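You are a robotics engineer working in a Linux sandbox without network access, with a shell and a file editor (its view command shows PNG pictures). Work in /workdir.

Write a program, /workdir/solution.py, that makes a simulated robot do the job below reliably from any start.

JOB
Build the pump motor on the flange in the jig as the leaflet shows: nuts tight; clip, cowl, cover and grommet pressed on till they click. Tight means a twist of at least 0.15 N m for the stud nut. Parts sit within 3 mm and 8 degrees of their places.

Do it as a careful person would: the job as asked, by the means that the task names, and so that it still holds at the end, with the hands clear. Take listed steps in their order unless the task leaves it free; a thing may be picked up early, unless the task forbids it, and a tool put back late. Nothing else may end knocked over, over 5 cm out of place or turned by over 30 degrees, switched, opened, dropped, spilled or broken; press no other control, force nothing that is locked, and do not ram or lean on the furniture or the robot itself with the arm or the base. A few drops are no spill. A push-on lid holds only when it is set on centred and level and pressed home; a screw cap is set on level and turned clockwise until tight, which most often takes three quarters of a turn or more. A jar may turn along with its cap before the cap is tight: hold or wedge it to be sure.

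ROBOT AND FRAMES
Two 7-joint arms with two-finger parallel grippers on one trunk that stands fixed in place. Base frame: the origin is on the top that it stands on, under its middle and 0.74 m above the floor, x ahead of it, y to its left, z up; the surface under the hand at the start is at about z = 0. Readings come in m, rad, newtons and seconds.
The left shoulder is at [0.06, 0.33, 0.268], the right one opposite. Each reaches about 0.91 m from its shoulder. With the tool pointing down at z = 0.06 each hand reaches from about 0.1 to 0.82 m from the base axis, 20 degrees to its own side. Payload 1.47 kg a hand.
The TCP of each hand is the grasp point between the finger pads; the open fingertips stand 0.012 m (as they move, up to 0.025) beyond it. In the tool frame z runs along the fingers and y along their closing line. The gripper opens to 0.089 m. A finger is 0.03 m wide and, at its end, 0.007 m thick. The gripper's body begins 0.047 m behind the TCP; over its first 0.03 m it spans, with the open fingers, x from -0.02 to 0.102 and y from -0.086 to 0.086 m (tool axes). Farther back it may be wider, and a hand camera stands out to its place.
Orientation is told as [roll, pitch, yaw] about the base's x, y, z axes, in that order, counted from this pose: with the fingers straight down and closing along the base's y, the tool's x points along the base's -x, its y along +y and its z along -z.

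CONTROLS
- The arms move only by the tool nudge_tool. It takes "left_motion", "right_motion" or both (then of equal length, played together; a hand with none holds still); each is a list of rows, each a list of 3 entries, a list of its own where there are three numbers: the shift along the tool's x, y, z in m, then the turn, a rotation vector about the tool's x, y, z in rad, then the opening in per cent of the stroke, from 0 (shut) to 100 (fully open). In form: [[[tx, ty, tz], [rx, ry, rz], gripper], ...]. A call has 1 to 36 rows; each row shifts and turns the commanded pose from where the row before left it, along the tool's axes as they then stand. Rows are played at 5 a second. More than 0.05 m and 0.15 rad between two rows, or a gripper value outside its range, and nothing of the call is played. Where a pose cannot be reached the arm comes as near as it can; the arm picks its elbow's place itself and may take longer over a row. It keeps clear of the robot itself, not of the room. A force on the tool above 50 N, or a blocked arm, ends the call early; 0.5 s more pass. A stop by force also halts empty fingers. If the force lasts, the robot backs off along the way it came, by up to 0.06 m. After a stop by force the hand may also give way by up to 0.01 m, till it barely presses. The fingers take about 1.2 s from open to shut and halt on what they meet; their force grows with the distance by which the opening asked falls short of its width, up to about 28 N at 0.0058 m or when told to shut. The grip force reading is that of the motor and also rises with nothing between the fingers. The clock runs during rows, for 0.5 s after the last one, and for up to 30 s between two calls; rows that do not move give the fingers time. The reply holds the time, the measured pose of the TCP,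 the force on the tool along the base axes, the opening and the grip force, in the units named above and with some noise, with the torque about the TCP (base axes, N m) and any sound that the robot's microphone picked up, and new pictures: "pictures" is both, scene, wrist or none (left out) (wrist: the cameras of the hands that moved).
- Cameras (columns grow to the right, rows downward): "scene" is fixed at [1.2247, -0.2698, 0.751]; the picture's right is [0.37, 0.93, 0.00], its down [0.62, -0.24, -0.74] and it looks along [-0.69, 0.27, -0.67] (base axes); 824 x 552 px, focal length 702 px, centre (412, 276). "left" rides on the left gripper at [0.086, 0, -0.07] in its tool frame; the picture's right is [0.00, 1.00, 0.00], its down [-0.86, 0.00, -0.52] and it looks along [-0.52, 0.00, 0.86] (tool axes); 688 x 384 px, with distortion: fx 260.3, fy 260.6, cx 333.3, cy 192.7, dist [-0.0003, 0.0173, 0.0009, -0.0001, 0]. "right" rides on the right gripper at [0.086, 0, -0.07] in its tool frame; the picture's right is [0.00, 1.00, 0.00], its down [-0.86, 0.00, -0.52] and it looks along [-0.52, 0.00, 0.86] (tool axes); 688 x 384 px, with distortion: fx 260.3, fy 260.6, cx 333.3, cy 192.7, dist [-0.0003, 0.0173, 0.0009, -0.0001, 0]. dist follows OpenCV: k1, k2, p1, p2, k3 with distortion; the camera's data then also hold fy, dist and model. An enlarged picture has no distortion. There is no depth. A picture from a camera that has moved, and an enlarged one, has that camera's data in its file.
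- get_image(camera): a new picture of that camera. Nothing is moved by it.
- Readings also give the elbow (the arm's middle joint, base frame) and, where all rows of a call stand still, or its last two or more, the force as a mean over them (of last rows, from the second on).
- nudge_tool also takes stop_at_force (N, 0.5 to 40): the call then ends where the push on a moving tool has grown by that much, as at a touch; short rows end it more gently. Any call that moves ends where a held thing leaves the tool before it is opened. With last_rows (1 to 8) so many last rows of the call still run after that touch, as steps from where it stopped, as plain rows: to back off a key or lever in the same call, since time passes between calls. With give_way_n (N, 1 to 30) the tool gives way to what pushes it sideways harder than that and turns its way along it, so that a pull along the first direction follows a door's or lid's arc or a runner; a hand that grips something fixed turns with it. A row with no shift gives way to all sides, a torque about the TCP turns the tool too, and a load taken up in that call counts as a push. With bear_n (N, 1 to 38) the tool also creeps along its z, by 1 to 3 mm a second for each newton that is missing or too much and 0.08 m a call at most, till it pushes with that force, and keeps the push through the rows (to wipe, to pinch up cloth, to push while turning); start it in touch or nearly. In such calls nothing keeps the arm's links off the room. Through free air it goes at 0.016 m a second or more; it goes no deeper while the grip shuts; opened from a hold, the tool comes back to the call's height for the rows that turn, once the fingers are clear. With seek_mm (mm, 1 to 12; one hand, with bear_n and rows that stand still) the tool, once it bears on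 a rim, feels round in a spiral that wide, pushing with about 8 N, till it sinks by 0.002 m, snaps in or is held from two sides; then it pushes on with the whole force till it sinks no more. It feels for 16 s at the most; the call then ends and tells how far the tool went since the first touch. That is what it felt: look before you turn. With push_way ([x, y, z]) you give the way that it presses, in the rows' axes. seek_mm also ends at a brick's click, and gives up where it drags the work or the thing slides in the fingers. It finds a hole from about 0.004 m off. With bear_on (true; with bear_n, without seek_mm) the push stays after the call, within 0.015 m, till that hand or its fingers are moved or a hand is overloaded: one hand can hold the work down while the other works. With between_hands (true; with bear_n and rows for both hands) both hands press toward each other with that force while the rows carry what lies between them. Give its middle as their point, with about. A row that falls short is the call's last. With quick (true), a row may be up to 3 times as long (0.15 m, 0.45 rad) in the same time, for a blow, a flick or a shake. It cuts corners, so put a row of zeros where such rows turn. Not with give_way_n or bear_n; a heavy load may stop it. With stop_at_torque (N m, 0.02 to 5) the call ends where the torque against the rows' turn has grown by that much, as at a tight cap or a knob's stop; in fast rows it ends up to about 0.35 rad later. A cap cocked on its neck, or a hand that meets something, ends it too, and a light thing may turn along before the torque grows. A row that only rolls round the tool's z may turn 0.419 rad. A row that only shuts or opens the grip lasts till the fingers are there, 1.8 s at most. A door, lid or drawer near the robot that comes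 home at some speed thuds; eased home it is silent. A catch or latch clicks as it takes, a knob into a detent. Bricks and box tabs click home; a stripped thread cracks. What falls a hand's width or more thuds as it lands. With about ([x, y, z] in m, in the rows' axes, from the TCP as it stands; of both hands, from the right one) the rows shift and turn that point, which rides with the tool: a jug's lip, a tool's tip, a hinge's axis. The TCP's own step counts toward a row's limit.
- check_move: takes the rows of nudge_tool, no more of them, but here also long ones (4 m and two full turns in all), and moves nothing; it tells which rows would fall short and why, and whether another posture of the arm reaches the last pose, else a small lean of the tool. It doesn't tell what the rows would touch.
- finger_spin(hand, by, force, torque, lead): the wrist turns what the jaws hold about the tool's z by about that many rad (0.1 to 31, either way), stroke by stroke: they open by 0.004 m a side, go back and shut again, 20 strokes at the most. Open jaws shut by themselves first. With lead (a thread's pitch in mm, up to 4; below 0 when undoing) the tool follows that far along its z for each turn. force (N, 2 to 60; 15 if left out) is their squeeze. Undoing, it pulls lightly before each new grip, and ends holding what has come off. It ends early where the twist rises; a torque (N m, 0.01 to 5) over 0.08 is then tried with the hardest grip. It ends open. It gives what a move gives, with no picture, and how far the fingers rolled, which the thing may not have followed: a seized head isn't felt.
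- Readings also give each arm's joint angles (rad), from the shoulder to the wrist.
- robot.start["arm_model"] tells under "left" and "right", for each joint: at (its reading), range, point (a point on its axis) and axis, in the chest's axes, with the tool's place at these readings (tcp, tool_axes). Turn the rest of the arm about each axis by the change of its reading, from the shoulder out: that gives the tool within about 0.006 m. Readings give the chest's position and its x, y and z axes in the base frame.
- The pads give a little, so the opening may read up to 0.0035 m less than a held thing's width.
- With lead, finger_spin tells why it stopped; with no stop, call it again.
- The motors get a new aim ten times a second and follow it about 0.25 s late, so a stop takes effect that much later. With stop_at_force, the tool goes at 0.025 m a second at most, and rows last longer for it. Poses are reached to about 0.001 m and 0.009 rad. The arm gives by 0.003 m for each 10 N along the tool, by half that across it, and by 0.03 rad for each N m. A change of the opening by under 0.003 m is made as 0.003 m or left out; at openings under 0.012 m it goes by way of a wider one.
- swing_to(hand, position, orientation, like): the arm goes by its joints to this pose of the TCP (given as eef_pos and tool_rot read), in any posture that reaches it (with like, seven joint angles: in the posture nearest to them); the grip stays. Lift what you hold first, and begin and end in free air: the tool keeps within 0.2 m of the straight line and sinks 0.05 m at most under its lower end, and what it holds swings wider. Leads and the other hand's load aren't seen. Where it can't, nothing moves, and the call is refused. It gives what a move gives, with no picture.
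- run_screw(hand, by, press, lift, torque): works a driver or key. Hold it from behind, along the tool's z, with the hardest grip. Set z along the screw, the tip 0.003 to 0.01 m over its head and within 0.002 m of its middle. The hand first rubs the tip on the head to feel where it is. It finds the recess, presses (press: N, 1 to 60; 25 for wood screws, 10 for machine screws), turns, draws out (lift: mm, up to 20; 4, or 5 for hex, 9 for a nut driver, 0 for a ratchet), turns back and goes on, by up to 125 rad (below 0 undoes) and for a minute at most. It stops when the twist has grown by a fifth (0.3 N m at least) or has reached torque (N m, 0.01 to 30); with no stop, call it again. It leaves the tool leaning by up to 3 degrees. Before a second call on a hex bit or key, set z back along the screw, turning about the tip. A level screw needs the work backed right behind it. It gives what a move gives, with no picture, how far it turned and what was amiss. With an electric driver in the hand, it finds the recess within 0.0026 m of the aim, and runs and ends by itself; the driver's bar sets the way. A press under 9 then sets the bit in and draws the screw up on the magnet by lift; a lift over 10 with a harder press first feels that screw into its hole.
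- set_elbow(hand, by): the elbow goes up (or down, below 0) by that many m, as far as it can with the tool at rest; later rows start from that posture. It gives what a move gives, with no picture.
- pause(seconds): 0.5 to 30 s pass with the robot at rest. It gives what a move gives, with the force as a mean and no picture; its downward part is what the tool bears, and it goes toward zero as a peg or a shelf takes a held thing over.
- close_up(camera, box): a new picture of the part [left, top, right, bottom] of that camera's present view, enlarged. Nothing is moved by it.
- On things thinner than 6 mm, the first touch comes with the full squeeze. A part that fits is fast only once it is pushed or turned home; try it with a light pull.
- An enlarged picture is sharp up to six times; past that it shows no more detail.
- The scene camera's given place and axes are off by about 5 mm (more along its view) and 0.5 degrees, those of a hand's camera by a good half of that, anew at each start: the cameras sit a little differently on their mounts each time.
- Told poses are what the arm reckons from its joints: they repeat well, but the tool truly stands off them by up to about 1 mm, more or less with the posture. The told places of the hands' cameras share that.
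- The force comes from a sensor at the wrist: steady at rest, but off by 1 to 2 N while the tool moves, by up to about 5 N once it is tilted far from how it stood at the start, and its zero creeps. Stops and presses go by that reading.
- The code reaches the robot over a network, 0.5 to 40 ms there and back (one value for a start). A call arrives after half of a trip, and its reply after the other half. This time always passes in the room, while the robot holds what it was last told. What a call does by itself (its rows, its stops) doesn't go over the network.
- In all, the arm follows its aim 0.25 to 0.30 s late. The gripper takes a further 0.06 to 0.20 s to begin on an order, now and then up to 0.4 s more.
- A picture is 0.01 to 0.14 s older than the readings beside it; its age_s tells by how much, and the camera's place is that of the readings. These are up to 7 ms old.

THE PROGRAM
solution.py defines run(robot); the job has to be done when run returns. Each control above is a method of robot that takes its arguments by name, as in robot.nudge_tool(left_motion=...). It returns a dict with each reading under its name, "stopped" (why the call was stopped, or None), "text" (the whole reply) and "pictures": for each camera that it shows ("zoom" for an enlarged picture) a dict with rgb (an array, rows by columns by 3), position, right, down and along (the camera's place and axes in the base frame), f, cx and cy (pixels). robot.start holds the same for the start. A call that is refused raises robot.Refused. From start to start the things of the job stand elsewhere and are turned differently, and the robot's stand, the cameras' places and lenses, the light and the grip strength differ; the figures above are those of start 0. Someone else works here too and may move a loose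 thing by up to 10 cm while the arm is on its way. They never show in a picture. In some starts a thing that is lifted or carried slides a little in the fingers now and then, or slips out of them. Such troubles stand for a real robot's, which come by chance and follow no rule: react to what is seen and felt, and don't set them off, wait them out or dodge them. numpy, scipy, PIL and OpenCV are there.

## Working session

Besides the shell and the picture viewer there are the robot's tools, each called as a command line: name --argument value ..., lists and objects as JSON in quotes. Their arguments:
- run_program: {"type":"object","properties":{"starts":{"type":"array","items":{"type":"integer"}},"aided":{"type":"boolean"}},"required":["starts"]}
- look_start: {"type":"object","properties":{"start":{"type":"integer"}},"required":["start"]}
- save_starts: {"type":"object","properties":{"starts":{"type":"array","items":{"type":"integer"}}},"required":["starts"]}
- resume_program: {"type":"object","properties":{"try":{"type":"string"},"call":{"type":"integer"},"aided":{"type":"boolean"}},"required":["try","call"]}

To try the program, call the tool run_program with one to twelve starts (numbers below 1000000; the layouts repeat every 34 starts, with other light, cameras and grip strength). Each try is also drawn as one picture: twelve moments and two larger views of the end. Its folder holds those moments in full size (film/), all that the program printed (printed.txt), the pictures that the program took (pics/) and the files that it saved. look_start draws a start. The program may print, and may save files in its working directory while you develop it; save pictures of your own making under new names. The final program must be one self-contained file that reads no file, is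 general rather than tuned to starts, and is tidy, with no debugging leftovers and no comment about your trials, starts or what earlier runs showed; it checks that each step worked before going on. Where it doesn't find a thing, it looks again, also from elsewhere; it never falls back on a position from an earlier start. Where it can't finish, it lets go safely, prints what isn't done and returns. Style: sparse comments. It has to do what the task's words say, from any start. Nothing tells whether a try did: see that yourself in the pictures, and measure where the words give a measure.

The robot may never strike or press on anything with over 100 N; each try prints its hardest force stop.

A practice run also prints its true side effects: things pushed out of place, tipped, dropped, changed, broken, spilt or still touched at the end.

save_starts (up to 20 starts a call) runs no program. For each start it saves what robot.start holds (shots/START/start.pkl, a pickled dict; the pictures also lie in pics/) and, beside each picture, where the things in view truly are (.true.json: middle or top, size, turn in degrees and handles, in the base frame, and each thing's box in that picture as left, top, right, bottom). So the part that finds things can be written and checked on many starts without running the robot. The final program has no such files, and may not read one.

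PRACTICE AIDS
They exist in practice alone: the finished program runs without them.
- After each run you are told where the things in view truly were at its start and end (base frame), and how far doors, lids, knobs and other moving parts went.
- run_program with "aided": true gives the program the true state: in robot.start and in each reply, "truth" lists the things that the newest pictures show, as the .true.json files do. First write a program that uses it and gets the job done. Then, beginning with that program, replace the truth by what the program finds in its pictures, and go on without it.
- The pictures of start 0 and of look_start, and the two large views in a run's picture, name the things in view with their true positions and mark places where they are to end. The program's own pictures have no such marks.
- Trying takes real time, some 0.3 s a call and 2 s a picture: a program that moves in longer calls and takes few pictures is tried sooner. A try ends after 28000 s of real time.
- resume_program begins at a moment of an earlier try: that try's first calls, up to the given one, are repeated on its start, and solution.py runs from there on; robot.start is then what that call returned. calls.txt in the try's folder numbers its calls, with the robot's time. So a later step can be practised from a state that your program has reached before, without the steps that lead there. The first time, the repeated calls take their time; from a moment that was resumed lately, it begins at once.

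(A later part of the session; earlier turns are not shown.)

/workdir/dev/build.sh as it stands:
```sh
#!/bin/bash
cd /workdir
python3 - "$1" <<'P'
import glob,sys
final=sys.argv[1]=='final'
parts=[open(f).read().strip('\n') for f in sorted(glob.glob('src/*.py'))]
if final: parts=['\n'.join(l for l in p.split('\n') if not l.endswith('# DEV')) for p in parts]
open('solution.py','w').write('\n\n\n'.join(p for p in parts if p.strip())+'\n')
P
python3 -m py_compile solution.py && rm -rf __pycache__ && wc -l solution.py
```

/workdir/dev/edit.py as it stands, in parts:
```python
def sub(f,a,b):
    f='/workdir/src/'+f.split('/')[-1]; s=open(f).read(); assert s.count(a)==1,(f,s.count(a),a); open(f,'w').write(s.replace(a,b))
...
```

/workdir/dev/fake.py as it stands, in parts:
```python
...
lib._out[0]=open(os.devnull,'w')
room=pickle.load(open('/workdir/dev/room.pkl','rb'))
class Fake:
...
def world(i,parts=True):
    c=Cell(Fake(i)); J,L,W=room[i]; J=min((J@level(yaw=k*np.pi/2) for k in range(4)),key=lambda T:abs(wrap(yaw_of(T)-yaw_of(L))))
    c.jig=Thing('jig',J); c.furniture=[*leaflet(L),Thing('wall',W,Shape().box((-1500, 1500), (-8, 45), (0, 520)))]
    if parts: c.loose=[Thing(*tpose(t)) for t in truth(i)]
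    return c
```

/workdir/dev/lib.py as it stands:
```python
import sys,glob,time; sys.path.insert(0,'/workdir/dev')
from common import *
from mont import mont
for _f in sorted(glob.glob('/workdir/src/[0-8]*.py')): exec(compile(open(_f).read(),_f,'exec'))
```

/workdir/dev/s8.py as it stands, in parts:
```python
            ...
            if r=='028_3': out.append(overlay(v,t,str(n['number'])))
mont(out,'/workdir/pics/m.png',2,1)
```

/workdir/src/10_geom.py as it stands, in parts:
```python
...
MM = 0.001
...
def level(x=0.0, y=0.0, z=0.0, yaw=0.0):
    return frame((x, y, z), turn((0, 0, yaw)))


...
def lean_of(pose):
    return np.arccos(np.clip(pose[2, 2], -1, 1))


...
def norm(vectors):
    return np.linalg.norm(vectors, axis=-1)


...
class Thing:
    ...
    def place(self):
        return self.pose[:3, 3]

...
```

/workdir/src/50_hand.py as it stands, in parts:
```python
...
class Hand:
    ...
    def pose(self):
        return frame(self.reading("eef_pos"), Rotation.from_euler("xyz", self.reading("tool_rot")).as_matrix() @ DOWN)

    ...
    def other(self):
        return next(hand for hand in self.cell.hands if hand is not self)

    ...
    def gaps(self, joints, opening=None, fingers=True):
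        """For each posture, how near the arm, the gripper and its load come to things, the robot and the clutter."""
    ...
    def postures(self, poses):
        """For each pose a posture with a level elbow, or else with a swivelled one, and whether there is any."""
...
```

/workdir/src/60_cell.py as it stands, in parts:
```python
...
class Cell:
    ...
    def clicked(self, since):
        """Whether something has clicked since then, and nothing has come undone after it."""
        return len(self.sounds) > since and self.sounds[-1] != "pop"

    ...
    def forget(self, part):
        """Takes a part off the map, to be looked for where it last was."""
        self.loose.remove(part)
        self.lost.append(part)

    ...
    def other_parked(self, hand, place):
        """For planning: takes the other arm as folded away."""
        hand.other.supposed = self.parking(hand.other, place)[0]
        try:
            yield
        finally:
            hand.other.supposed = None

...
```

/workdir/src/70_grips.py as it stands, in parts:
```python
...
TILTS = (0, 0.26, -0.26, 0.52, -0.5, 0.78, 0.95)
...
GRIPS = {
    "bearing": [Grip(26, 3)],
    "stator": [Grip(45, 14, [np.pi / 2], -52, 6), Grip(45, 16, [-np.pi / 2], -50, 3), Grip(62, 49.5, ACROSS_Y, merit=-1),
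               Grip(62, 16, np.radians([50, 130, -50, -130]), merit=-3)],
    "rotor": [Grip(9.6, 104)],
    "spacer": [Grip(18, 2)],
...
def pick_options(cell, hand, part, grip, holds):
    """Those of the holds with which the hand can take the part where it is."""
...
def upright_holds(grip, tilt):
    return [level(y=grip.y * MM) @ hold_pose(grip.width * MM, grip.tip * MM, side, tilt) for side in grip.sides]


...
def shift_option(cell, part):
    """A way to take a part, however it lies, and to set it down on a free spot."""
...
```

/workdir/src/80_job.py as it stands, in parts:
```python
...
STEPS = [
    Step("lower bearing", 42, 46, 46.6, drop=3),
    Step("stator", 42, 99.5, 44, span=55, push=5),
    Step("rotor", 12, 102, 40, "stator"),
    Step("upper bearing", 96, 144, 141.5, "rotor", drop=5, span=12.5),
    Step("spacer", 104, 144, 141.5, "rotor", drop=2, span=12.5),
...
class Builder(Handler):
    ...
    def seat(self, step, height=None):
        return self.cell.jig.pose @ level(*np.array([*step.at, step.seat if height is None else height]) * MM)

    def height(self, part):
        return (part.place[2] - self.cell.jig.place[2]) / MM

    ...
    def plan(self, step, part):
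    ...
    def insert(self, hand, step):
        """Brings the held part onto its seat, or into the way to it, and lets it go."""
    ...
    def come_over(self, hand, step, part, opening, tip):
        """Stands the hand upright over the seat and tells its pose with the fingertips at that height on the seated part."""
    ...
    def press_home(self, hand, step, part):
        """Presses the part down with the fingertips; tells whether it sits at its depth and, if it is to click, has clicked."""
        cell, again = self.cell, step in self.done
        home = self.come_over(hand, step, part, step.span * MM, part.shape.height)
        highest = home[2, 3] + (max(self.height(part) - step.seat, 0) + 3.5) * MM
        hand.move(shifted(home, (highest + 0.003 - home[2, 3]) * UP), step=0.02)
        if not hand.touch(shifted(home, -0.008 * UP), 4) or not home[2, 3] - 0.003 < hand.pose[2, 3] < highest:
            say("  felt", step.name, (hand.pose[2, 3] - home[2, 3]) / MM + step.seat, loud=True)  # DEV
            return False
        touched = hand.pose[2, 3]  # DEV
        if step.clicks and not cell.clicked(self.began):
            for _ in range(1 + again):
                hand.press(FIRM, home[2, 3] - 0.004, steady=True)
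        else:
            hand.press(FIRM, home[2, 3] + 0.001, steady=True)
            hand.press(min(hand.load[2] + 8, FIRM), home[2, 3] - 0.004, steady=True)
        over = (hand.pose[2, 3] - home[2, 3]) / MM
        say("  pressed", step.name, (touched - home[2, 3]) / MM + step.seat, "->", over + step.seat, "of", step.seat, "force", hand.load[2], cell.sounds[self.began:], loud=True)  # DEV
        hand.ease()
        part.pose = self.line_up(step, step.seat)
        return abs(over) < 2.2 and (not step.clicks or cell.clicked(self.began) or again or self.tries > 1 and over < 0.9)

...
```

```bash
cd /workdir && cat src/30_arm.py; ls shots
```

```text
# ---------------------------------------------------------------- the arms

STIFFNESS = np.array([1500, 1500, 1000, 1000, 1000, 800, 800])


def fingertip(opening):
    """How far the fingertips stand beyond the TCP."""
    return np.sqrt(0.055 ** 2 - (opening / 2 - 0.009) ** 2) - 0.03004


@lru_cache
def gripper_balls(opening):
    """Balls (x, y, z, radius) that fill the gripper, in the tool frame."""
    face, tip = opening / 2 / MM, fingertip(opening) / MM
    finger = np.vstack([grid(np.linspace(-12, 12, 7), (0, 7), (0,), (0,)),
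                        grid(np.linspace(-16, 16, 9), (0, 7), (-4, -9, -16, -24, -32, -40), (0,)),
                        grid((-5, 0, 5), (10,), (-11, -17, -23, -29, -35), (3,)),
                        grid((-5, 5), (9,), (-47,), (9,)),
                        grid((0,), (20,), (-62,), (11,))]) + (0, face, tip, 0)
    corner = np.array([0, 49 + 0.3 * opening / MM, -52 - 0.25 * opening / MM, 12])
    finger = np.vstack([finger, corner, (corner + finger[-1]) / 2])
    body = np.vstack([grid((-6, 13), np.linspace(-39, 39, 7), (-61,), (15,)),
                      grid((2,), (-26, 0, 26), (-85,), (30,)), grid((0,), (-15, 15), (-120,), (40,)),
                      grid((-42,), (0,), (-93, -112), (19,)),
                      [(0, 0, -160, 52), (93, 0, -81, 21), (72, 0, -98, 12), (55, 0, -109, 12)]])
    return np.vstack([finger, finger * (1, -1, 1, 1), body]) * MM


def rough_balls(opening):
    """The gripper with fewer and larger balls."""
    balls = gripper_balls(opening)
    fingers = grid((-0.009, 0.009), np.array([-1, 1]) * (opening / 2 + 0.004), fingertip(opening) - np.array([8, 20, 32]) * MM, (0.01,))
    return np.vstack([fingers, balls[balls[:, 3] > 0.005]])


def gripper_shape(opening):
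    face, tip = opening / 2 / MM, fingertip(opening) / MM
    shape = Shape().box((-22, 29), (-54, 54), (-120, -45))
    for side in (-1, 1):
        shape.box((-16.5, 16.5), (side * (face + 0.2), side * (face + 14)), (tip - 41, tip + 0.3))
        shape.box((-15, 15), (side * (face - 1), side * (face + 40)), (tip - 75, tip - 38))
    return shape


class Arm:
    """Kinematics for many postures at once."""

    def __init__(self, start, side):
        model = start["arm_model"][side]
        chest = frame(start["chest position"], np.array(start["chest axes"]).T)
        self.zero, self.limits = np.array(model["at"]), np.array(model["range"])
        self.points, self.axes = carry(chest, model["point"]), unit(np.array(model["axis"]) @ chest[:3, :3].T)
        self.tool = chest @ frame(model["tcp"], turn(turn_vector(np.array(model["tool_axes"]).T)))
        self.shoulder = self.points[0]
        self.cross = np.cross(np.eye(3), self.axes[:, None])
        self.links, self.balls = self.body()

    def body(self):
        shoulder, top, elbow, wrist, hand = self.points[[1, 2, 3, 5, 6]]
        forearm = self.axes[4] * ((elbow - wrist) @ self.axes[4])
        balls = [(0, shoulder * (1, 1, share), 0.06) for share in (0.1, 0.3, 0.5, 0.7)]
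        upper = top - shoulder
        across, bend, tilt = self.axes[[1, 3, 5]] * np.sign(self.axes[0, 2]) * np.array([[1], [-1], [-1]])
        balls += [(1, shoulder, 0.062), (3, elbow, 0.06), (4, elbow + 0.07 * bend, 0.058), (5, wrist, 0.055)]
        balls += [(2, shoulder + share * upper + off * across, 0.058)
                  for share, off in ((0, 0.085), (0.2, 0.08), (0.38, 0.04), (0.55, 0))]
        balls += [(3, place - off * bend, 0.06) for place, off in ((shoulder + 0.78 * upper, 0), (shoulder + 0.8 * upper, 0.032), (elbow, 0.025))]
        balls += [(4, wrist + share * forearm + off * bend, 0.052)
                  for share, off in ((0.88, 0.06), (0.75, 0.02), (0.58, 0), (0.42, 0))]
        balls += [(5, wrist + share * forearm + off * tilt, 0.048) for share, off in ((0.28, 0.03), (0.14, 0.06), (0, 0.06))]
        balls += [(6, hand - back * self.tool[:3, 2], 0.05) for back in (0.01, 0.06, 0.11)]
        return np.array([ball[0] for ball in balls]), np.array([[*ball[1], ball[2]] for ball in balls])

    def chain(self, joints):
        angles = (np.atleast_2d(joints) - self.zero)[..., None, None]
        steps = np.tile(np.eye(4), (len(angles), 8, 1, 1))
        turns = np.eye(3) + np.sin(angles) * self.cross + (1 - np.cos(angles)) * (self.cross @ self.cross)
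        steps[:, 1:, :3, :3] = turns
        steps[:, 1:, :3, 3] = self.points - (turns @ self.points[..., None])[..., 0]
        for i in range(2, 8):
            steps[:, i] = steps[:, i - 1] @ steps[:, i]
        return steps

    def poses(self, joints):
        return self.chain(joints)[:, 7] @ self.tool

    def bulk(self, joints):
        """The arm's balls, without the gripper's, for each posture."""
        links = self.chain(joints)[:, self.links]
        centres = (links[..., :3, :3] @ self.balls[:, :3, None])[..., 0] + links[..., :3, 3]
        return np.concatenate([centres, np.broadcast_to(self.balls[:, 3:], (*centres.shape[:2], 1))], -1)

    def guess(self, poses, swivel):
        way = poses[:, :2, 3] - 0.25 * poses[:, :2, 2] - self.shoulder[:2]
        joints = np.tile([0.0, 0.0, swivel, 1.5, 0.0, 1.4, 0.0], (len(poses), 1))
        joints[:, 0] = np.arctan2(way[:, 1], way[:, 0]) * np.sign(self.axes[0, 2]) - swivel
        tools = self.poses(joints)
        roll = np.einsum("nij,ni->nj", tools[:, :3, :2], poses[:, :3, 0])
        joints[:, 6] = np.arctan2(roll[:, 1], roll[:, 0]) * np.sign(self.axes[6] @ self.tool[:3, 2])
        return joints

    def slopes(self, links):
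        """How the tool shifts and turns with each joint."""
        axes = (links[:, :7, :3, :3] @ self.axes[..., None])[..., 0]
        points = (links[:, :7, :3, :3] @ self.points[..., None])[..., 0] + links[:, :7, :3, 3]
        return np.concatenate([np.cross(axes, (links[:, 7] @ self.tool)[:, None, :3, 3] - points), axes], -1)

    def give(self, joints):
        """How far the tool gives to a force, in m to the newton."""
        shifts = self.slopes(self.chain(joints))[0, :, :3]
        return shifts.T @ (shifts / STIFFNESS[:, None]) + np.diag([0.15, 0.15, 0.3]) * MM

    def solve(self, poses, joints):
        """Postures that reach the poses with the third joint left as given, and which of them do."""
        joints = np.array(np.broadcast_to(joints, (len(poses), 7)))
        for _ in range(30):
            links = self.chain(joints)
            tools = links[:, 7] @ self.tool
            swing = turn_vector(poses[:, :3, :3] @ tools[:, :3, :3].transpose(0, 2, 1))
            error = np.c_[poses[:, :3, 3] - tools[:, :3, 3], 0.3 * swing]
            if norm(error).max() < 1e-4:
                break
            slopes = self.slopes(links) * (1, 1, 1, 0.3, 0.3, 0.3)
            slopes[:, 2] = 0
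            square = slopes.transpose(0, 2, 1) @ slopes + 1e-4 * np.eye(6)
            step = (slopes @ np.linalg.solve(square, error[..., None]))[..., 0]
            joints += step / np.maximum(np.abs(step).max(1, keepdims=True) / 0.4, 1)
            joints[:, 6] = wrap(joints[:, 6])
        return joints, (norm(error) < 1e-3) & (self.slack(joints) > 0.06)

    def slack(self, joints):
        """How far the postures keep from the joints' ends and from a straight or folded elbow."""
        ends = np.minimum(joints - self.limits[:, 0], self.limits[:, 1] - joints).min(-1)
        return np.minimum(ends, 1.4 - np.abs(joints[..., 3] - 1.6))
0
1
10
11
12
13
14
15
16
17
18
19
2
3
4
5
6
7
8
9
```

```bash
cd /workdir/dev && cat > /tmp/pl.py <<'E'
import sys; sys.path.insert(0,'/workdir/dev')
from fake import *
import cv2
img=np.full((1100,1100,3),255,np.uint8)
P=lambda p:(int(550-p[1]*700),int(900-p[0]*700))
for c in ((.06,.33),(.06,-.33)): cv2.circle(img,P(c),int(.06*700),(0,0,0),2); cv2.circle(img,P(c),int(.125*700),(200,200,200),1)
cv2.circle(img,P((0,0)),35,(0,0,0),2)
near=[]
for i in range(20):
    c=world(i)
    cv2.circle(img,P(c.jig.place),6,(0,0,255),-1); cv2.putText(img,str(i),P(c.jig.place),0,.5,(0,0,255))
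    for p in c.loose:
        cv2.circle(img,P(p.place),3,(255,0,0),-1)
        d=min(norm(p.place[:2]-s) for s in np.array([(.06,.33),(.06,-.33)]))
        if d<.17 or norm(p.place[:2])<.15: near.append((round(d,3),round(norm(p.place[:2]),3),i,p.name,p.place[:2].round(3).tolist(),round(norm(p.place-c.jig.place),2)))
for n in sorted(near): print(n)
cv2.imwrite('/workdir/pics/m.png',img)
E
python3 /tmp/pl.py
```

```text
(np.float64(0.101), np.float64(0.236), 12, 'clip', [0.029, -0.234], np.float64(0.41))
(np.float64(0.113), np.float64(0.345), 8, 'cover', [0.169, -0.301], np.float64(0.25))
(np.float64(0.123), np.float64(0.212), 3, 'cowl', [0.041, -0.208], np.float64(0.39))
(np.float64(0.123), np.float64(0.369), 17, 'nut', [0.183, -0.32], np.float64(0.25))
(np.float64(0.139), np.float64(0.358), 13, 'cowl', [0.196, -0.3], np.float64(0.39))
(np.float64(0.143), np.float64(0.344), 11, 'bearing', [0.195, -0.283], np.float64(0.26))
(np.float64(0.144), np.float64(0.224), 0, 'seal', [0.11, 0.195], np.float64(0.41))
(np.float64(0.164), np.float64(0.285), 15, 'bearing', [0.181, -0.22], np.float64(0.21))
(np.float64(0.167), np.float64(0.187), 14, 'nut', [0.088, -0.165], np.float64(0.31))
(np.float64(0.169), np.float64(0.198), 8, 'bearing', [0.106, -0.167], np.float64(0.28))
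(np.float64(0.17), np.float64(0.303), 9, 'stator', [0.197, 0.23], np.float64(0.35))
(np.float64(0.258), np.float64(0.106), 16, 'clip', [0.077, -0.073], np.float64(0.41))
(np.float64(0.275), np.float64(0.092), 10, 'clip', [0.074, 0.055], np.float64(0.34))
(np.float64(0.308), np.float64(0.086), 14, 'rotor', [0.083, 0.023], np.float64(0.33))
(np.float64(0.308), np.float64(0.137), 15, 'bearing', [0.133, 0.031], np.float64(0.28))
(np.float64(0.313), np.float64(0.118), 7, 'seal', [0.116, -0.022], np.float64(0.39))
(np.float64(0.319), np.float64(0.128), 6, 'bearing', [0.127, 0.018], np.float64(0.37))
(np.float64(0.325), np.float64(0.145), 14, 'seal', [0.144, 0.016], np.float64(0.27))
```

View /workdir/pics/m.png

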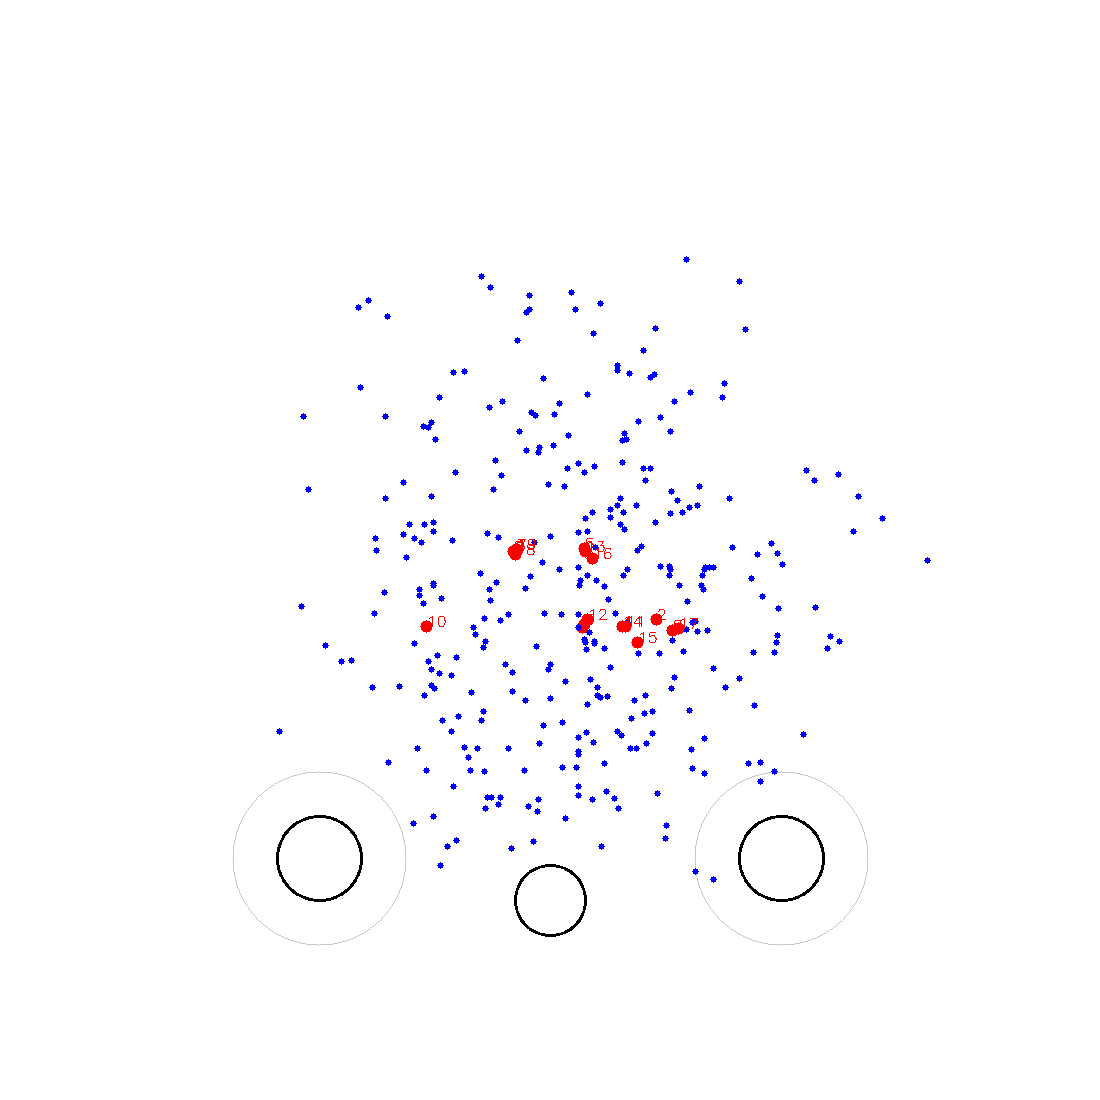

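```bash
cd /workdir/dev && cat > t10.py <<'E'
from fake import *
np.set_printoptions(suppress=True,linewidth=200,precision=3)
i,name=int(sys.argv[1]),sys.argv[2]; xy=np.array([float(x) for x in sys.argv[3:5]])
c=world(i); b=Builder(c)
for h in c.hands: h.calibrated=True
c.active=c.hands[0]
for st in STEPS:
    if st.name==name: break
    if st.label.startswith('tight'): continue
    p=next(p for p in c.loose if p.name==st.name); c.forget(p); p.pose=b.seat(st); c.built.append(p)
p=next(p for p in c.loose if p.name==name); c.loose=[p]; p.pose=level(*xy,0,.3)
g=GRIPS[name][0]
for h in c.hands:
    with c.other_parked(h,p.place):
        print(h.side,'other',h.other.supposed, h.other.arm.poses(h.other.supposed)[0,:3,3])
        for t in TILTS:
            poses=p.pose@np.array(upright_holds(g,t)); q,good=h.postures(poses)
            G=h.gaps(q,g.width*MM+.006,False); G[~good]=-1
            k=np.argmax(G.min(1))
            print('  tilt',t,'good',good.sum(),'room',(G.min(1)>.004).sum(),'best',G[k],q[k], 'opts',len(pick_options(c,h,p,g,upright_holds(g,t))))
E
python3 t10.py 12 clip .162 -.33; python3 t10.py 12 clip .185 -.33;  python3 t10.py 12 clip .14 -.41; python3 t10.py 12 clip .087 0
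```

```text
left other [ 0.15  -0.455  0.     2.07  -0.     1.527 -1.57 ] [ 0.396 -0.279  0.37 ]
  tilt 0 good 24 room 0 best [-0.019 -0.016  0.065 -0.018  0.449  0.093  1.   ] [ 1.418  0.921  0.     1.248 -0.     0.973 -2.471] opts 0
  tilt 0.26 good 20 room 0 best [-0.027  0.001  0.065 -0.014  0.443  0.093  1.   ] [ 1.369  0.817  0.     1.479  0.323  0.718 -1.18 ] opts 0
  tilt -0.26 good 20 room 0 best [-0.026  0.01   0.065 -0.023  0.437  0.073  1.   ] [1.4   0.77  0.    1.595 0.192 0.544 2.595] opts 0
  tilt 0.52 good 15 room 0 best [-0.014  0.036  0.065 -0.013  0.417  0.082  1.   ] [ 1.435  0.72   0.     1.768  0.835  0.238 -1.136] opts 0
  tilt -0.5 good 16 room 0 best [-0.013  0.034  0.065 -0.014  0.419  0.046  1.   ] [1.43  0.721 0.    1.764 0.756 0.252 2.078] opts 0
  tilt 0.78 good 14 room 0 best [ 0.     0.05   0.065 -0.001  0.399  0.058  1.   ] [ 1.426  0.713  0.     1.762  1.861  0.268 -2.139] opts 0
  tilt 0.95 good 12 room 1 best [0.006 0.05  0.065 0.007 0.395 0.039 1.   ] [ 1.368  0.703  0.     1.821  2.24   0.444 -2.549] opts 0
right other [-0.149 -0.857  0.     2.31  -0.     1.688 -1.57 ] [0.278 0.363 0.37 ]
  tilt 0 good 0 room 0 best [-1. -1. -1. -1. -1. -1. -1.] [ 0.154 -1.492 -1.2    3.399 -1.261  1.46   0.101] opts 0
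  tilt 0.26 good 0 room 0 best [-1. -1. -1. -1. -1. -1. -1.] [-0.208 -0.802 -1.2    3.42  -1.477  0.516 -0.234] opts 0
  tilt -0.26 good 0 room 0 best [-1. -1. -1. -1. -1. -1. -1.] [ 0.684 -1.268 -1.2    3.228 -1.11   1.471  0.444] opts 0
  tilt 0.52 good 0 room 0 best [-1. -1. -1. -1. -1. -1. -1.] [-2.174 -1.238 -1.2    3.439 -0.958  1.644 -2.104] opts 0
  tilt -0.5 good 0 room 0 best [-1. -1. -1. -1. -1. -1. -1.] [ 1.05  -0.761 -1.2    3.041 -0.808  1.234  0.458] opts 0
  tilt 0.78 good 3 room 0 best [-0.023  0.033  0.065  0.375  0.004  0.058  1.   ] [-0.636 -0.172  1.2    2.92  -0.08   1.034  2.882] opts 0
  tilt 0.95 good 11 room 1 best [0.006 0.05  0.065 0.28  0.007 0.039 1.   ] [ 2.18   0.204 -1.2    2.904 -0.198  1.055  2.872] opts 0
left other [ 0.15  -0.455  0.     2.07  -0.     1.527 -1.57 ] [ 0.396 -0.279  0.37 ]
  tilt 0 good 24 room 0 best [-0.029 -0.024  0.065  0.003  0.436  0.093  1.   ] [ 1.384  0.938  0.     1.218 -0.     0.986 -2.767] opts 0
  tilt 0.26 good 20 room 0 best [-0.023  0.009  0.065 -0.012  0.438  0.093  1.   ] [ 1.389  0.773  0.     1.598 -0.062  0.513  0.167] opts 0
  tilt -0.26 good 20 room 0 best [-0.021  0.008  0.065 -0.013  0.439  0.073  1.   ] [ 1.401  0.782  0.     1.574 -0.188  0.553 -2.601] opts 0
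  tilt 0.52 good 14 room 0 best [-0.013  0.036  0.065  0.007  0.42   0.082  1.   ] [ 1.393  0.73   0.     1.744  0.831  0.266 -1.166] opts 0
  tilt -0.5 good 15 room 0 best [-0.013  0.035  0.065 -0.008  0.418  0.046  1.   ] [1.413 0.724 0.    1.807 0.467 0.127 2.573] opts 0
  tilt 0.78 good 14 room 0 best [-0.014  0.049  0.065  0.027  0.416  0.058  1.   ] [ 1.298  0.739  0.     1.727  1.476  0.507 -2.056] opts 0
  tilt 0.95 good 12 room 2 best [0.006 0.05  0.065 0.008 0.365 0.039 1.   ] [ 1.275  0.86   0.     2.007 -0.333 -0.687  0.109] opts 0
right other [-0.149 -0.857  0.     2.31  -0.     1.688 -1.57 ] [0.278 0.363 0.37 ]
  tilt 0 good 0 room 0 best [-1. -1. -1. -1. -1. -1. -1.] [-0.193 -1.697 -1.2    3.511 -1.179  1.564 -0.15 ] opts 0
  tilt 0.26 good 0 room 0 best [-1. -1. -1. -1. -1. -1. -1.] [-0.642 -0.48  -1.2    3.52  -1.75   0.195 -0.295] opts 0
  tilt -0.26 good 0 room 0 best [-1. -1. -1. -1. -1. -1. -1.] [ 0.818 -1.085 -1.2    3.146 -1.069  1.312  0.473] opts 0
  tilt 0.52 good 0 room 0 best [-1. -1. -1. -1. -1. -1. -1.] [-1.429 -0.827 -1.2    3.472 -0.973  0.855 -1.627] opts 0
  tilt -0.5 good 0 room 0 best [-1. -1. -1. -1. -1. -1. -1.] [ 1.113 -0.62  -1.2    2.975 -0.719  1.142  0.389] opts 0
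  tilt 0.78 good 6 room 0 best [-0.014  0.049  0.065  0.342  0.027  0.058  1.   ] [ 0.595 -0.055  0.     2.903 -0.393  1.046  2.984] opts 0
  tilt 0.95 good 12 room 2 best [0.006 0.05  0.065 0.264 0.008 0.039 1.   ] [ 2.237  0.124 -1.2    2.939 -0.444  1.031  2.93 ] opts 0
left other [ 0.    -0.455  0.     2.07  -0.     1.527 -1.57 ] [ 0.4  -0.33  0.37]
  tilt 0 good 0 room 0 best [-1. -1. -1. -1. -1. -1. -1.] [1.463 1.255 0.    0.638 0.    1.239 1.763] opts 0
  tilt 0.26 good 9 room 0 best [-0.027 -0.025  0.065 -0.024  0.472  0.093  1.   ] [ 1.428  1.087  0.     1.005  0.203  0.848 -0.748] opts 0
  tilt -0.26 good 9 room 0 best [-0.027 -0.025  0.065 -0.024  0.472  0.073  1.   ] [1.428 1.087 0.    1.006 0.203 0.847 2.393] opts 0
  tilt 0.52 good 10 room 0 best [-0.021 -0.019  0.065 -0.038  0.456  0.082  1.   ] [ 1.455  0.931  0.     1.409  0.508  0.347 -0.78 ] opts 0
  tilt -0.5 good 10 room 0 best [-0.022 -0.02   0.065 -0.038  0.458  0.046  1.   ] [1.452 0.936 0.    1.393 0.458 0.373 2.408] opts 0
  tilt 0.78 good 10 room 0 best [-0.035 -0.023  0.065 -0.026  0.448  0.058  1.   ] [ 1.405  0.927  0.     1.423  1.312  0.456 -1.781] opts 0
  tilt 0.95 good 10 room 0 best [-0.032 -0.004  0.065 -0.036  0.428  0.039  1.   ] [ 1.453  0.904  0.     1.477  2.083  0.318 -2.31 ] opts 0
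right other [-0.149 -0.857  0.     2.31  -0.     1.688 -1.57 ] [0.278 0.363 0.37 ]
  tilt 0 good 0 room 0 best [-1. -1. -1. -1. -1. -1. -1.] [-0.845 -1.581 -1.2    3.458 -1.239  1.502 -0.85 ] opts 0
  tilt 0.26 good 0 room 0 best [-1. -1. -1. -1. -1. -1. -1.] [-1.785 -1.748 -1.2    3.585 -0.969  1.643 -1.68 ] opts 0
  tilt -0.26 good 0 room 0 best [-1. -1. -1. -1. -1. -1. -1.] [ 0.078 -1.377 -1.2    3.266 -1.252  1.592 -0.1  ] opts 0
  tilt 0.52 good 0 room 0 best [-1. -1. -1. -1. -1. -1. -1.] [-2.154 -1.531 -1.2    3.528 -0.791  1.668 -2.109] opts 0
  tilt -0.5 good 0 room 0 best [-1. -1. -1. -1. -1. -1. -1.] [ 0.591 -0.907 -1.2    3.085 -1.052  1.419  0.181] opts 0
  tilt 0.78 good 4 room 0 best [-0.067 -0.064  0.065  0.438  0.015  0.058  1.   ] [-0.642 -0.095  0.5    2.939 -0.32   1.03   2.953] opts 0
  tilt 0.95 good 11 room 0 best [-0.055 -0.052  0.065  0.394  0.018  0.039  1.   ] [ 1.375  0.254 -1.2    2.884 -0.179  1.043  2.818] opts 0
left other [-0.3   -0.857  0.     2.31  -0.     1.688 -1.57 ] [ 0.27  -0.395  0.37 ]
  tilt 0 good 23 room 0 best [-0.023  0.013  0.065  0.13   0.195  0.093  1.   ] [ 1.489 -0.002  0.     2.749 -0.     0.394  1.527] opts 0
  tilt 0.26 good 22 room 0 best [-0.014  0.026  0.065  0.128  0.203  0.093  1.   ] [ 1.396  0.049  0.     2.648  0.438  0.593 -2.352] opts 0
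  tilt -0.26 good 24 room 0 best [-0.013  0.026  0.065  0.128  0.203  0.073  1.   ] [1.396 0.049 0.    2.648 0.438 0.593 0.79 ] opts 0
  tilt 0.52 good 23 room 0 best [0.001 0.041 0.065 0.106 0.223 0.082 1.   ] [ 1.283  0.215  0.     2.43   0.459  0.931 -2.702] opts 0
  tilt -0.5 good 23 room 0 best [-0.002  0.046  0.065  0.162  0.198  0.046  1.   ] [1.261 0.099 0.    2.608 0.76  0.735 0.649] opts 0
  tilt 0.78 good 23 room 10 best [0.008 0.044 0.065 0.185 0.101 0.058 1.   ] [ 1.383 -0.062  0.     2.916  2.547  0.526 -2.913] opts 0
  tilt 0.95 good 20 room 9 best [0.019 0.038 0.065 0.19  0.204 0.039 1.   ] [ 0.991  0.382  0.     2.384  0.857  1.173 -2.793] opts 0
right other [ 0.001 -0.857  0.     2.31  -0.     1.688 -1.57 ] [0.28 0.33 0.37]
  tilt 0 good 22 room 0 best [-0.023  0.013  0.065  0.131  0.195  0.093  1.   ] [ 1.489 -0.002  0.     2.749 -0.     0.394  1.451] opts 0
  tilt 0.26 good 24 room 0 best [-0.014  0.025  0.065  0.127  0.206  0.093  1.   ] [ 1.396  0.057  0.     2.635  0.41   0.611 -2.401] opts 0
  tilt -0.26 good 24 room 0 best [-0.013  0.025  0.065  0.127  0.206  0.073  1.   ] [1.396 0.057 0.    2.635 0.41  0.611 0.741] opts 0
  tilt 0.52 good 22 room 0 best [0.001 0.041 0.065 0.17  0.188 0.082 1.   ] [ 1.3    0.016  0.     2.739  1.129  0.567 -2.384] opts 0
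  tilt -0.5 good 24 room 0 best [-0.002  0.046  0.065  0.162  0.201  0.046  1.   ] [1.26  0.115 0.    2.583 0.709 0.764 0.622] opts 0
  tilt 0.78 good 22 room 10 best [0.008 0.046 0.065 0.182 0.105 0.058 1.   ] [ 1.35  -0.056  0.     2.912  2.404  0.547 -2.869] opts 0
  tilt 0.95 good 20 room 10 best [0.019 0.038 0.065 0.188 0.21  0.039 1.   ] [ 1.006  0.407  0.     2.339  0.8    1.204 -2.794] opts 0
```

```bash
cd /workdir && cat > /tmp/e.py <<'E'
import sys; sys.path.insert(0,'/workdir/dev')
from edit import *
f='/workdir/src/80_job.py'
sub(f,'''        cell, again = self.cell, step in self.done
        home = self.come_over(hand, step, part, step.span * MM, part.shape.height)
        highest = home[2, 3] + (max(self.height(part) - step.seat, 0) + 3.5) * MM
''','''        cell, again, height = self.cell, step in self.done, self.height(part)
        home = self.come_over(hand, step, part, step.span * MM, part.shape.height)
        # A part that stuck on its way may have slid up in the fingers.
        stuck = height > step.seat + step.drop + 3
        highest = home[2, 3] + (max(height, step.snug if stuck else step.seat) - step.seat + 3.5) * MM
''')
sub(f,"not home[2, 3] - 0.003 < hand.pose[2, 3] < highest:","not home[2, 3] - 0.0035 < hand.pose[2, 3] < highest:")
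sub(f,"return abs(over) < 2.2 and (not step.clicks or cell.clicked(self.began) or again or self.tries > 1 and over < 0.9)",
"""if step.clicks and not cell.clicked(self.began):
            return -2.2 < over < (2.2 if again else 0.9) and (again or self.tries > 1)
        return -3.4 < over < 2.2""")
E
cat dev/edit.py; python3 /tmp/e.py; grep -n "def mast" -A12 src/*.py; sed -n 1,157p src/20_shapes.py | head -120
```

```text
def sub(f,a,b):
    f='/workdir/src/'+f.split('/')[-1]; s=open(f).read(); assert s.count(a)==1,(f,s.count(a),a); open(f,'w').write(s.replace(a,b))
def between(f,a,b,new):
    f='/workdir/src/'+f.split('/')[-1]; s=open(f).read(); i=s.index(a); j=s.index(b,i) if b else len(s); open(f,'w').write(s[:i]+new+s[j:])
src/20_shapes.py:148:def mast():
src/20_shapes.py-149-    foot = Shape().tube(52, 0, 0, 95).box((-122, 79), (-30, 30), (95, 125)).tube(42, 0, 95, 135, at=(-82, 0))
src/20_shapes.py-150-    return [Thing("mast", frame(), foot),
src/20_shapes.py-151-            Thing("mast", frame((-0.004, 0, 0.1), turn((0, -0.255, 0))), Shape().tube(26, 0, 0, 900))]
src/20_shapes.py-152-
src/20_shapes.py-153-
src/20_shapes.py-154-def leaflet(pose):
src/20_shapes.py-155-    sheet, foot = Shape().box((-222, 222), (-2, 8), (0, 305)), Shape().box((-222, 222), (0, 190), (0, 4))
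src/20_shapes.py-156-    return [Thing("leaflet", pose @ frame(axes=turn((-0.51, 0, 0))), sheet),
src/20_shapes.py-157-            Thing("leaflet", pose, foot.box((-200, 200), (100, 190), (0, 160)))]
# ---------------------------------------------------------------- the things, each on its own foot

FLANGE = 42
STUDS = ((46, 0), (-46, 0), (0, 46))
BOX_Y = -54.8


def ring_shape(outer, mouth, low, high, colour):
    shape = Shape().tube(outer, mouth - 0.8, low, high, colour).drum(outer, low, high)
    return shape.ring(outer, high).ring(mouth, high, count=32).ring(outer, low)


def nut_shape():
    shape = ring_shape(11.1, 4.13, 3.8, 14, "brass").tube(7, 3.3, 0, 4, "brass")
    return shape.ring(7.06, 0, count=32).ring(4.2, 0, count=24)


def jig_shape():
    shape = Shape().box((-75, 75), (-75, 75), (0, 6), "plate").rectangle((-75, 75), (-75, 75), 0)
    shape.box((-55, 55), (-55, 55), (34, FLANGE), "steel").rectangle((-55, 55), (-55, 55), FLANGE - 0.2, 24)
    shape.tube(26.5, 23.4, FLANGE, 46, "steel").tube(16.9, 13.4, FLANGE, 46, "steel")
    for a in (-1, 1):
        for b in (-1, 1):
            shape.box((a * 34, a * 63), (b * 34, b * 63), (6, 41), "beige")
            shape.line((a * 63.1, b * 35, 40.8), (a * 63.1, b * 62, 40.8), 6)
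            shape.line((a * 35, b * 63.1, 40.8), (a * 62, b * 63.1, 40.8), 6)
    for at in STUDS:
        shape.tube(3, 0, FLANGE, 123.4, None, at).drum(2.8, 50, 104, at, 12).ring(2, 123.4, at, 12)
    return shape


def bearing_shape():
    shape = Shape().tube(13, 10.7, 0, 8, "steel").tube(10.7, 7.25, 0, 8, "orange").tube(7.25, 5, 0, 8, "steel")
    shape.tube(12, 6, 0, 7.5).drum(13, 0.7, 7.3)
    return shape.ring(10.71, 8).ring(7.26, 8).ring(12.5, 8).ring(5.83, 8, count=32).ring(13, 0.4, count=32)


def stator_shape():
    shape = Shape().tube(30, 27, 0, 59.2, "teal").tube(30, 28, 0, 60, "teal").tube(31, 27, 3, 56, "teal")
    shape.ring(30.05, 60, count=80).ring(27, 59.1, count=80).ring(30.05, 0).tube(27, 17, 10, 48, "black")
    shape.tube(25.4, 19.3, 48, 51.4, "copper").tube(23.5, 21, 48, 54, "copper").ring(21, 54, count=32).ring(23.5, 54)
    shape.box((-11, 11), (-42, -29), (4, 38), "teal").box((-20, 20), (-66, -44), (0, 20))
    for x in ((-22.6, -19.7), (1.4, 4.4), (19.7, 22.6)):
        shape.box(x, (-68, -41.6), (0, 48), "teal")
    for y in ((-68, -65.3), (-44.2, -41.6)):
        shape.box((-22.6, 22.6), y, (0, 48), "teal")
    shape.rectangle((-22.6, 22.6), (-68, -41.5), 47.8).rectangle((-22.6, 22.6), (-68, -41.6), 0, 8)
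    shape.rectangle((-19.7, 1.4), (-65.3, -44.15), 47.9, 8).rectangle((4.4, 19.7), (-65.3, -44.15), 47.9, 8)
    for a in (-1, 1):
        at = (a * 46, 0)
        shape.tube(9, 3.6, 24, 34, "teal", at).box((a * 29, a * 41), (-7, 7), (23.7, 34.3), "teal")
        shape.ring(9, 33.9, at, 24).ring(9, 24.1, at, 16).ring(4.67, 33.9, at, 24)
    return shape


def rotor_shape():
    shape = Shape().tube(4.8, 0, 0, 132, "steel").tube(16, 0, 42, 76, "ribbed").tube(14.8, 0, 76, 78.2, "steel")
    shape.tube(7, 0, 37, 81, "steel").drum(4.78, 2, 36).drum(4.78, 84, 130, count=14).drum(16.2, 42, 76, count=12)
    shape.ring(7, 37, count=24).ring(4.8, 1, count=24)
    return shape.ring(16, 42).ring(15, 78.2).ring(7, 81, count=24).ring(3.8, 132, count=24).ring(4.8, 131, count=24)


def shield_shape():
    shape = Shape().tube(26, 5.7, 6, 20, "steel").tube(27.2, 5.7, 6, 18, "steel").tube(30, 5.7, 6, 12, "steel")
    shape.tube(17, 13.4, 0, 6, "steel").ring(17, 0).ring(14.5, 0).tube(25.6, 23.5, 3, 6, "steel").ring(25.6, 3).ring(23.5, 3)
    shape.ring(30.05, 12, count=64).ring(26.03, 20, count=80).ring(5.68, 20, count=32).ring(27.25, 18)
    shape.box((29, 41), (-7, 7), (6, 12), "steel").box((-41, -29), (-7, 7), (6, 12), "steel")
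    shape.box((-7, 7), (29, 41), (6, 12), "steel")
    for at in STUDS:
        shape.tube(9, 3.6, 6, 12, "steel", at).ring(9.03, 12, at, 32).ring(4.6, 12, at, 24).ring(9.03, 6.2, at, 16)
        shape.ring(4.76, 6, at, 24)
    return shape


def fan_shape():
    shape = Shape().tube(24.5, 5, 0, 2, "white").tube(9, 5, 0, 12, "white").tube(24, 5, 0, 11, "white")
    return shape.ring(9.05, 12, count=64).ring(6.1, 12).ring(24.5, 2, count=80).ring(24.5, 0, count=80).ring(6, 0)


def cowl_shape():
    shape = Shape().tube(30, 0, 0, 43, "black").tube(28, 0, 0, 46, "black").drum(30, 0, 43, count=16)
    return shape.ring(30, 0, count=80).ring(30, 43, count=64).ring(28, 46, count=80)


def capacitor_shape():
    shape = Shape().tube(10, 0, 0, 37, "white").tube(10.25, 0, 25.8, 31.9, "blue").tube(8.5, 0, 0, 37.4, "black")
    shape.drum(10.1, 2, 36).ring(8.57, 37.3).ring(10.2, 36.9).ring(10.1, 1.2)
    return shape.ring(10.25, 25.8).ring(10.25, 31.9)


def connector_shape():
    shape = Shape().box((-6.5, 6.5), (-9.5, 9.5), (0.3, 35.7), "green")
    shape.rectangle((-7, 7), (-10, 10), 1.1, 10).rectangle((-7, 7), (-10, 10), 34.9, 8).rectangle((-5.9, 5.9), (-8.9, 8.9), 36, 8)
    for a in (-1, 1):
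        corners = [(3 * np.cos(b), a * 4.95 + 3 * np.sin(b), 37.55) for b in ALL_ROUND[::4]]
        for i in range(6):
            shape.line(corners[i - 1], corners[i], 3)
        for x, y in ((7, 8.9), (5.9, 10), (7, -8.9), (5.9, -10)):
            shape.line((a * x, y, 1), (a * x, y, 35), 8)
        shape.tube(2.6, 0, 35, 37.55, "steel", (0, a * 4.95))
    return shape


def cover_shape():
    shape = Shape().box((-25.6, 25.6), (-16.5, 16.5), (0, 19), "black").tube(8.4, 4.9, 19, 25, "black")
    shape.rectangle((-25.4, 25.4), (-16.2, 16.2), 18.9, 20).rectangle((-25.6, 25.6), (-16.6, 16.6), 0, 20)
    for a in (-1, 1):
        shape.line((a * 25.6, -16.5, 0), (a * 25.6, -16.5, 19), 5).line((a * 25.6, 16.5, 0), (a * 25.6, 16.5, 19), 5)
    return shape.ring(8.4, 24.8, count=32).ring(5.7, 24.8, count=32)


def cap_shape(radius, low, shoulder, crown, high, colour):
    shape = Shape().tube(radius, 0, low, shoulder, colour).tube(crown, 0, low, high, colour)
    return shape.drum(radius, low, shoulder).ring(radius, shoulder).ring(crown, high).ring(radius, low)


def holder_shape(plate, thick, radius, bore, high):
    x, y = (-plate[0] / 2, plate[0] / 2), (-plate[1] / 2, plate[1] / 2)
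    shape = Shape().box(x, y, (0, thick), "beige").tube(radius, bore, 0, high, "beige")
    return shape.rectangle(x, y, thick).ring(radius, high).ring(bore, high, count=24)
```

```bash
cd /workdir && dev/build.sh && cd dev && cat > t11.py <<'E'
from fake import *
np.set_printoptions(suppress=True,linewidth=200,precision=2)
name=sys.argv[1]; zone=sys.argv[2]
c=world(17); b=Builder(c)
c.furniture=[Thing(t.name,level(3,0,0,-np.pi/2),t.shape) for t in c.furniture]
for h in c.hands: h.calibrated=True
c.active=c.hands[0]
for st in STEPS:
    if st.name==name: break
    if st.label.startswith('tight'): continue
    p=next(p for p in c.loose if p.name==st.name); c.forget(p); p.pose=b.seat(st); c.built.append(p)
p=next(p for p in c.loose if p.name==name); c.loose=[p]
def q(xy):
    p.pose=level(*xy,0,.3)
    r=b.plan(st,p)
    if r: return 'P%02.0f%s'%(np.degrees(np.pi-lean_of(r.pose)),r.hand.side[0])
    r=shift_option(c,p)
    return 's%02.0f%s'%(np.degrees(np.pi-lean_of(r.pose)),r.hand.side[0]) if r else '----'
if zone=='mast':
    A=np.radians([0,-15,-30,-45,-60,-90]); R=(.075,.085,.095,.11); C=np.zeros(2)
else:
    A=np.radians([-60,-30,0,30,60,90,120,150]); R=(.09,.10,.115,.13); C=np.array([.06,-.33])
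print(name,zone,np.degrees(A))
for r in R: print(r,*[q(C+r*np.array([np.cos(a),np.sin(a)])) for a in A],flush=True)
E
(for n in clip cowl capacitor fan; do for z in mast col; do python3 t11.py $n $z; done; done > /tmp/t11.txt 2>&1 &); sleep 60; cat /tmp/t11.txt
```

```text
2394 solution.py
clip mast [  0. -15. -30. -45. -60. -90.]
0.075 ---- ---- ---- ---- s54l P15l
0.085 ---- ---- ---- P30l P15l P15l
0.095 ---- ---- s29l P15l P15l P15l
0.11 s29l s29l P15l P15l P00l P15l
```

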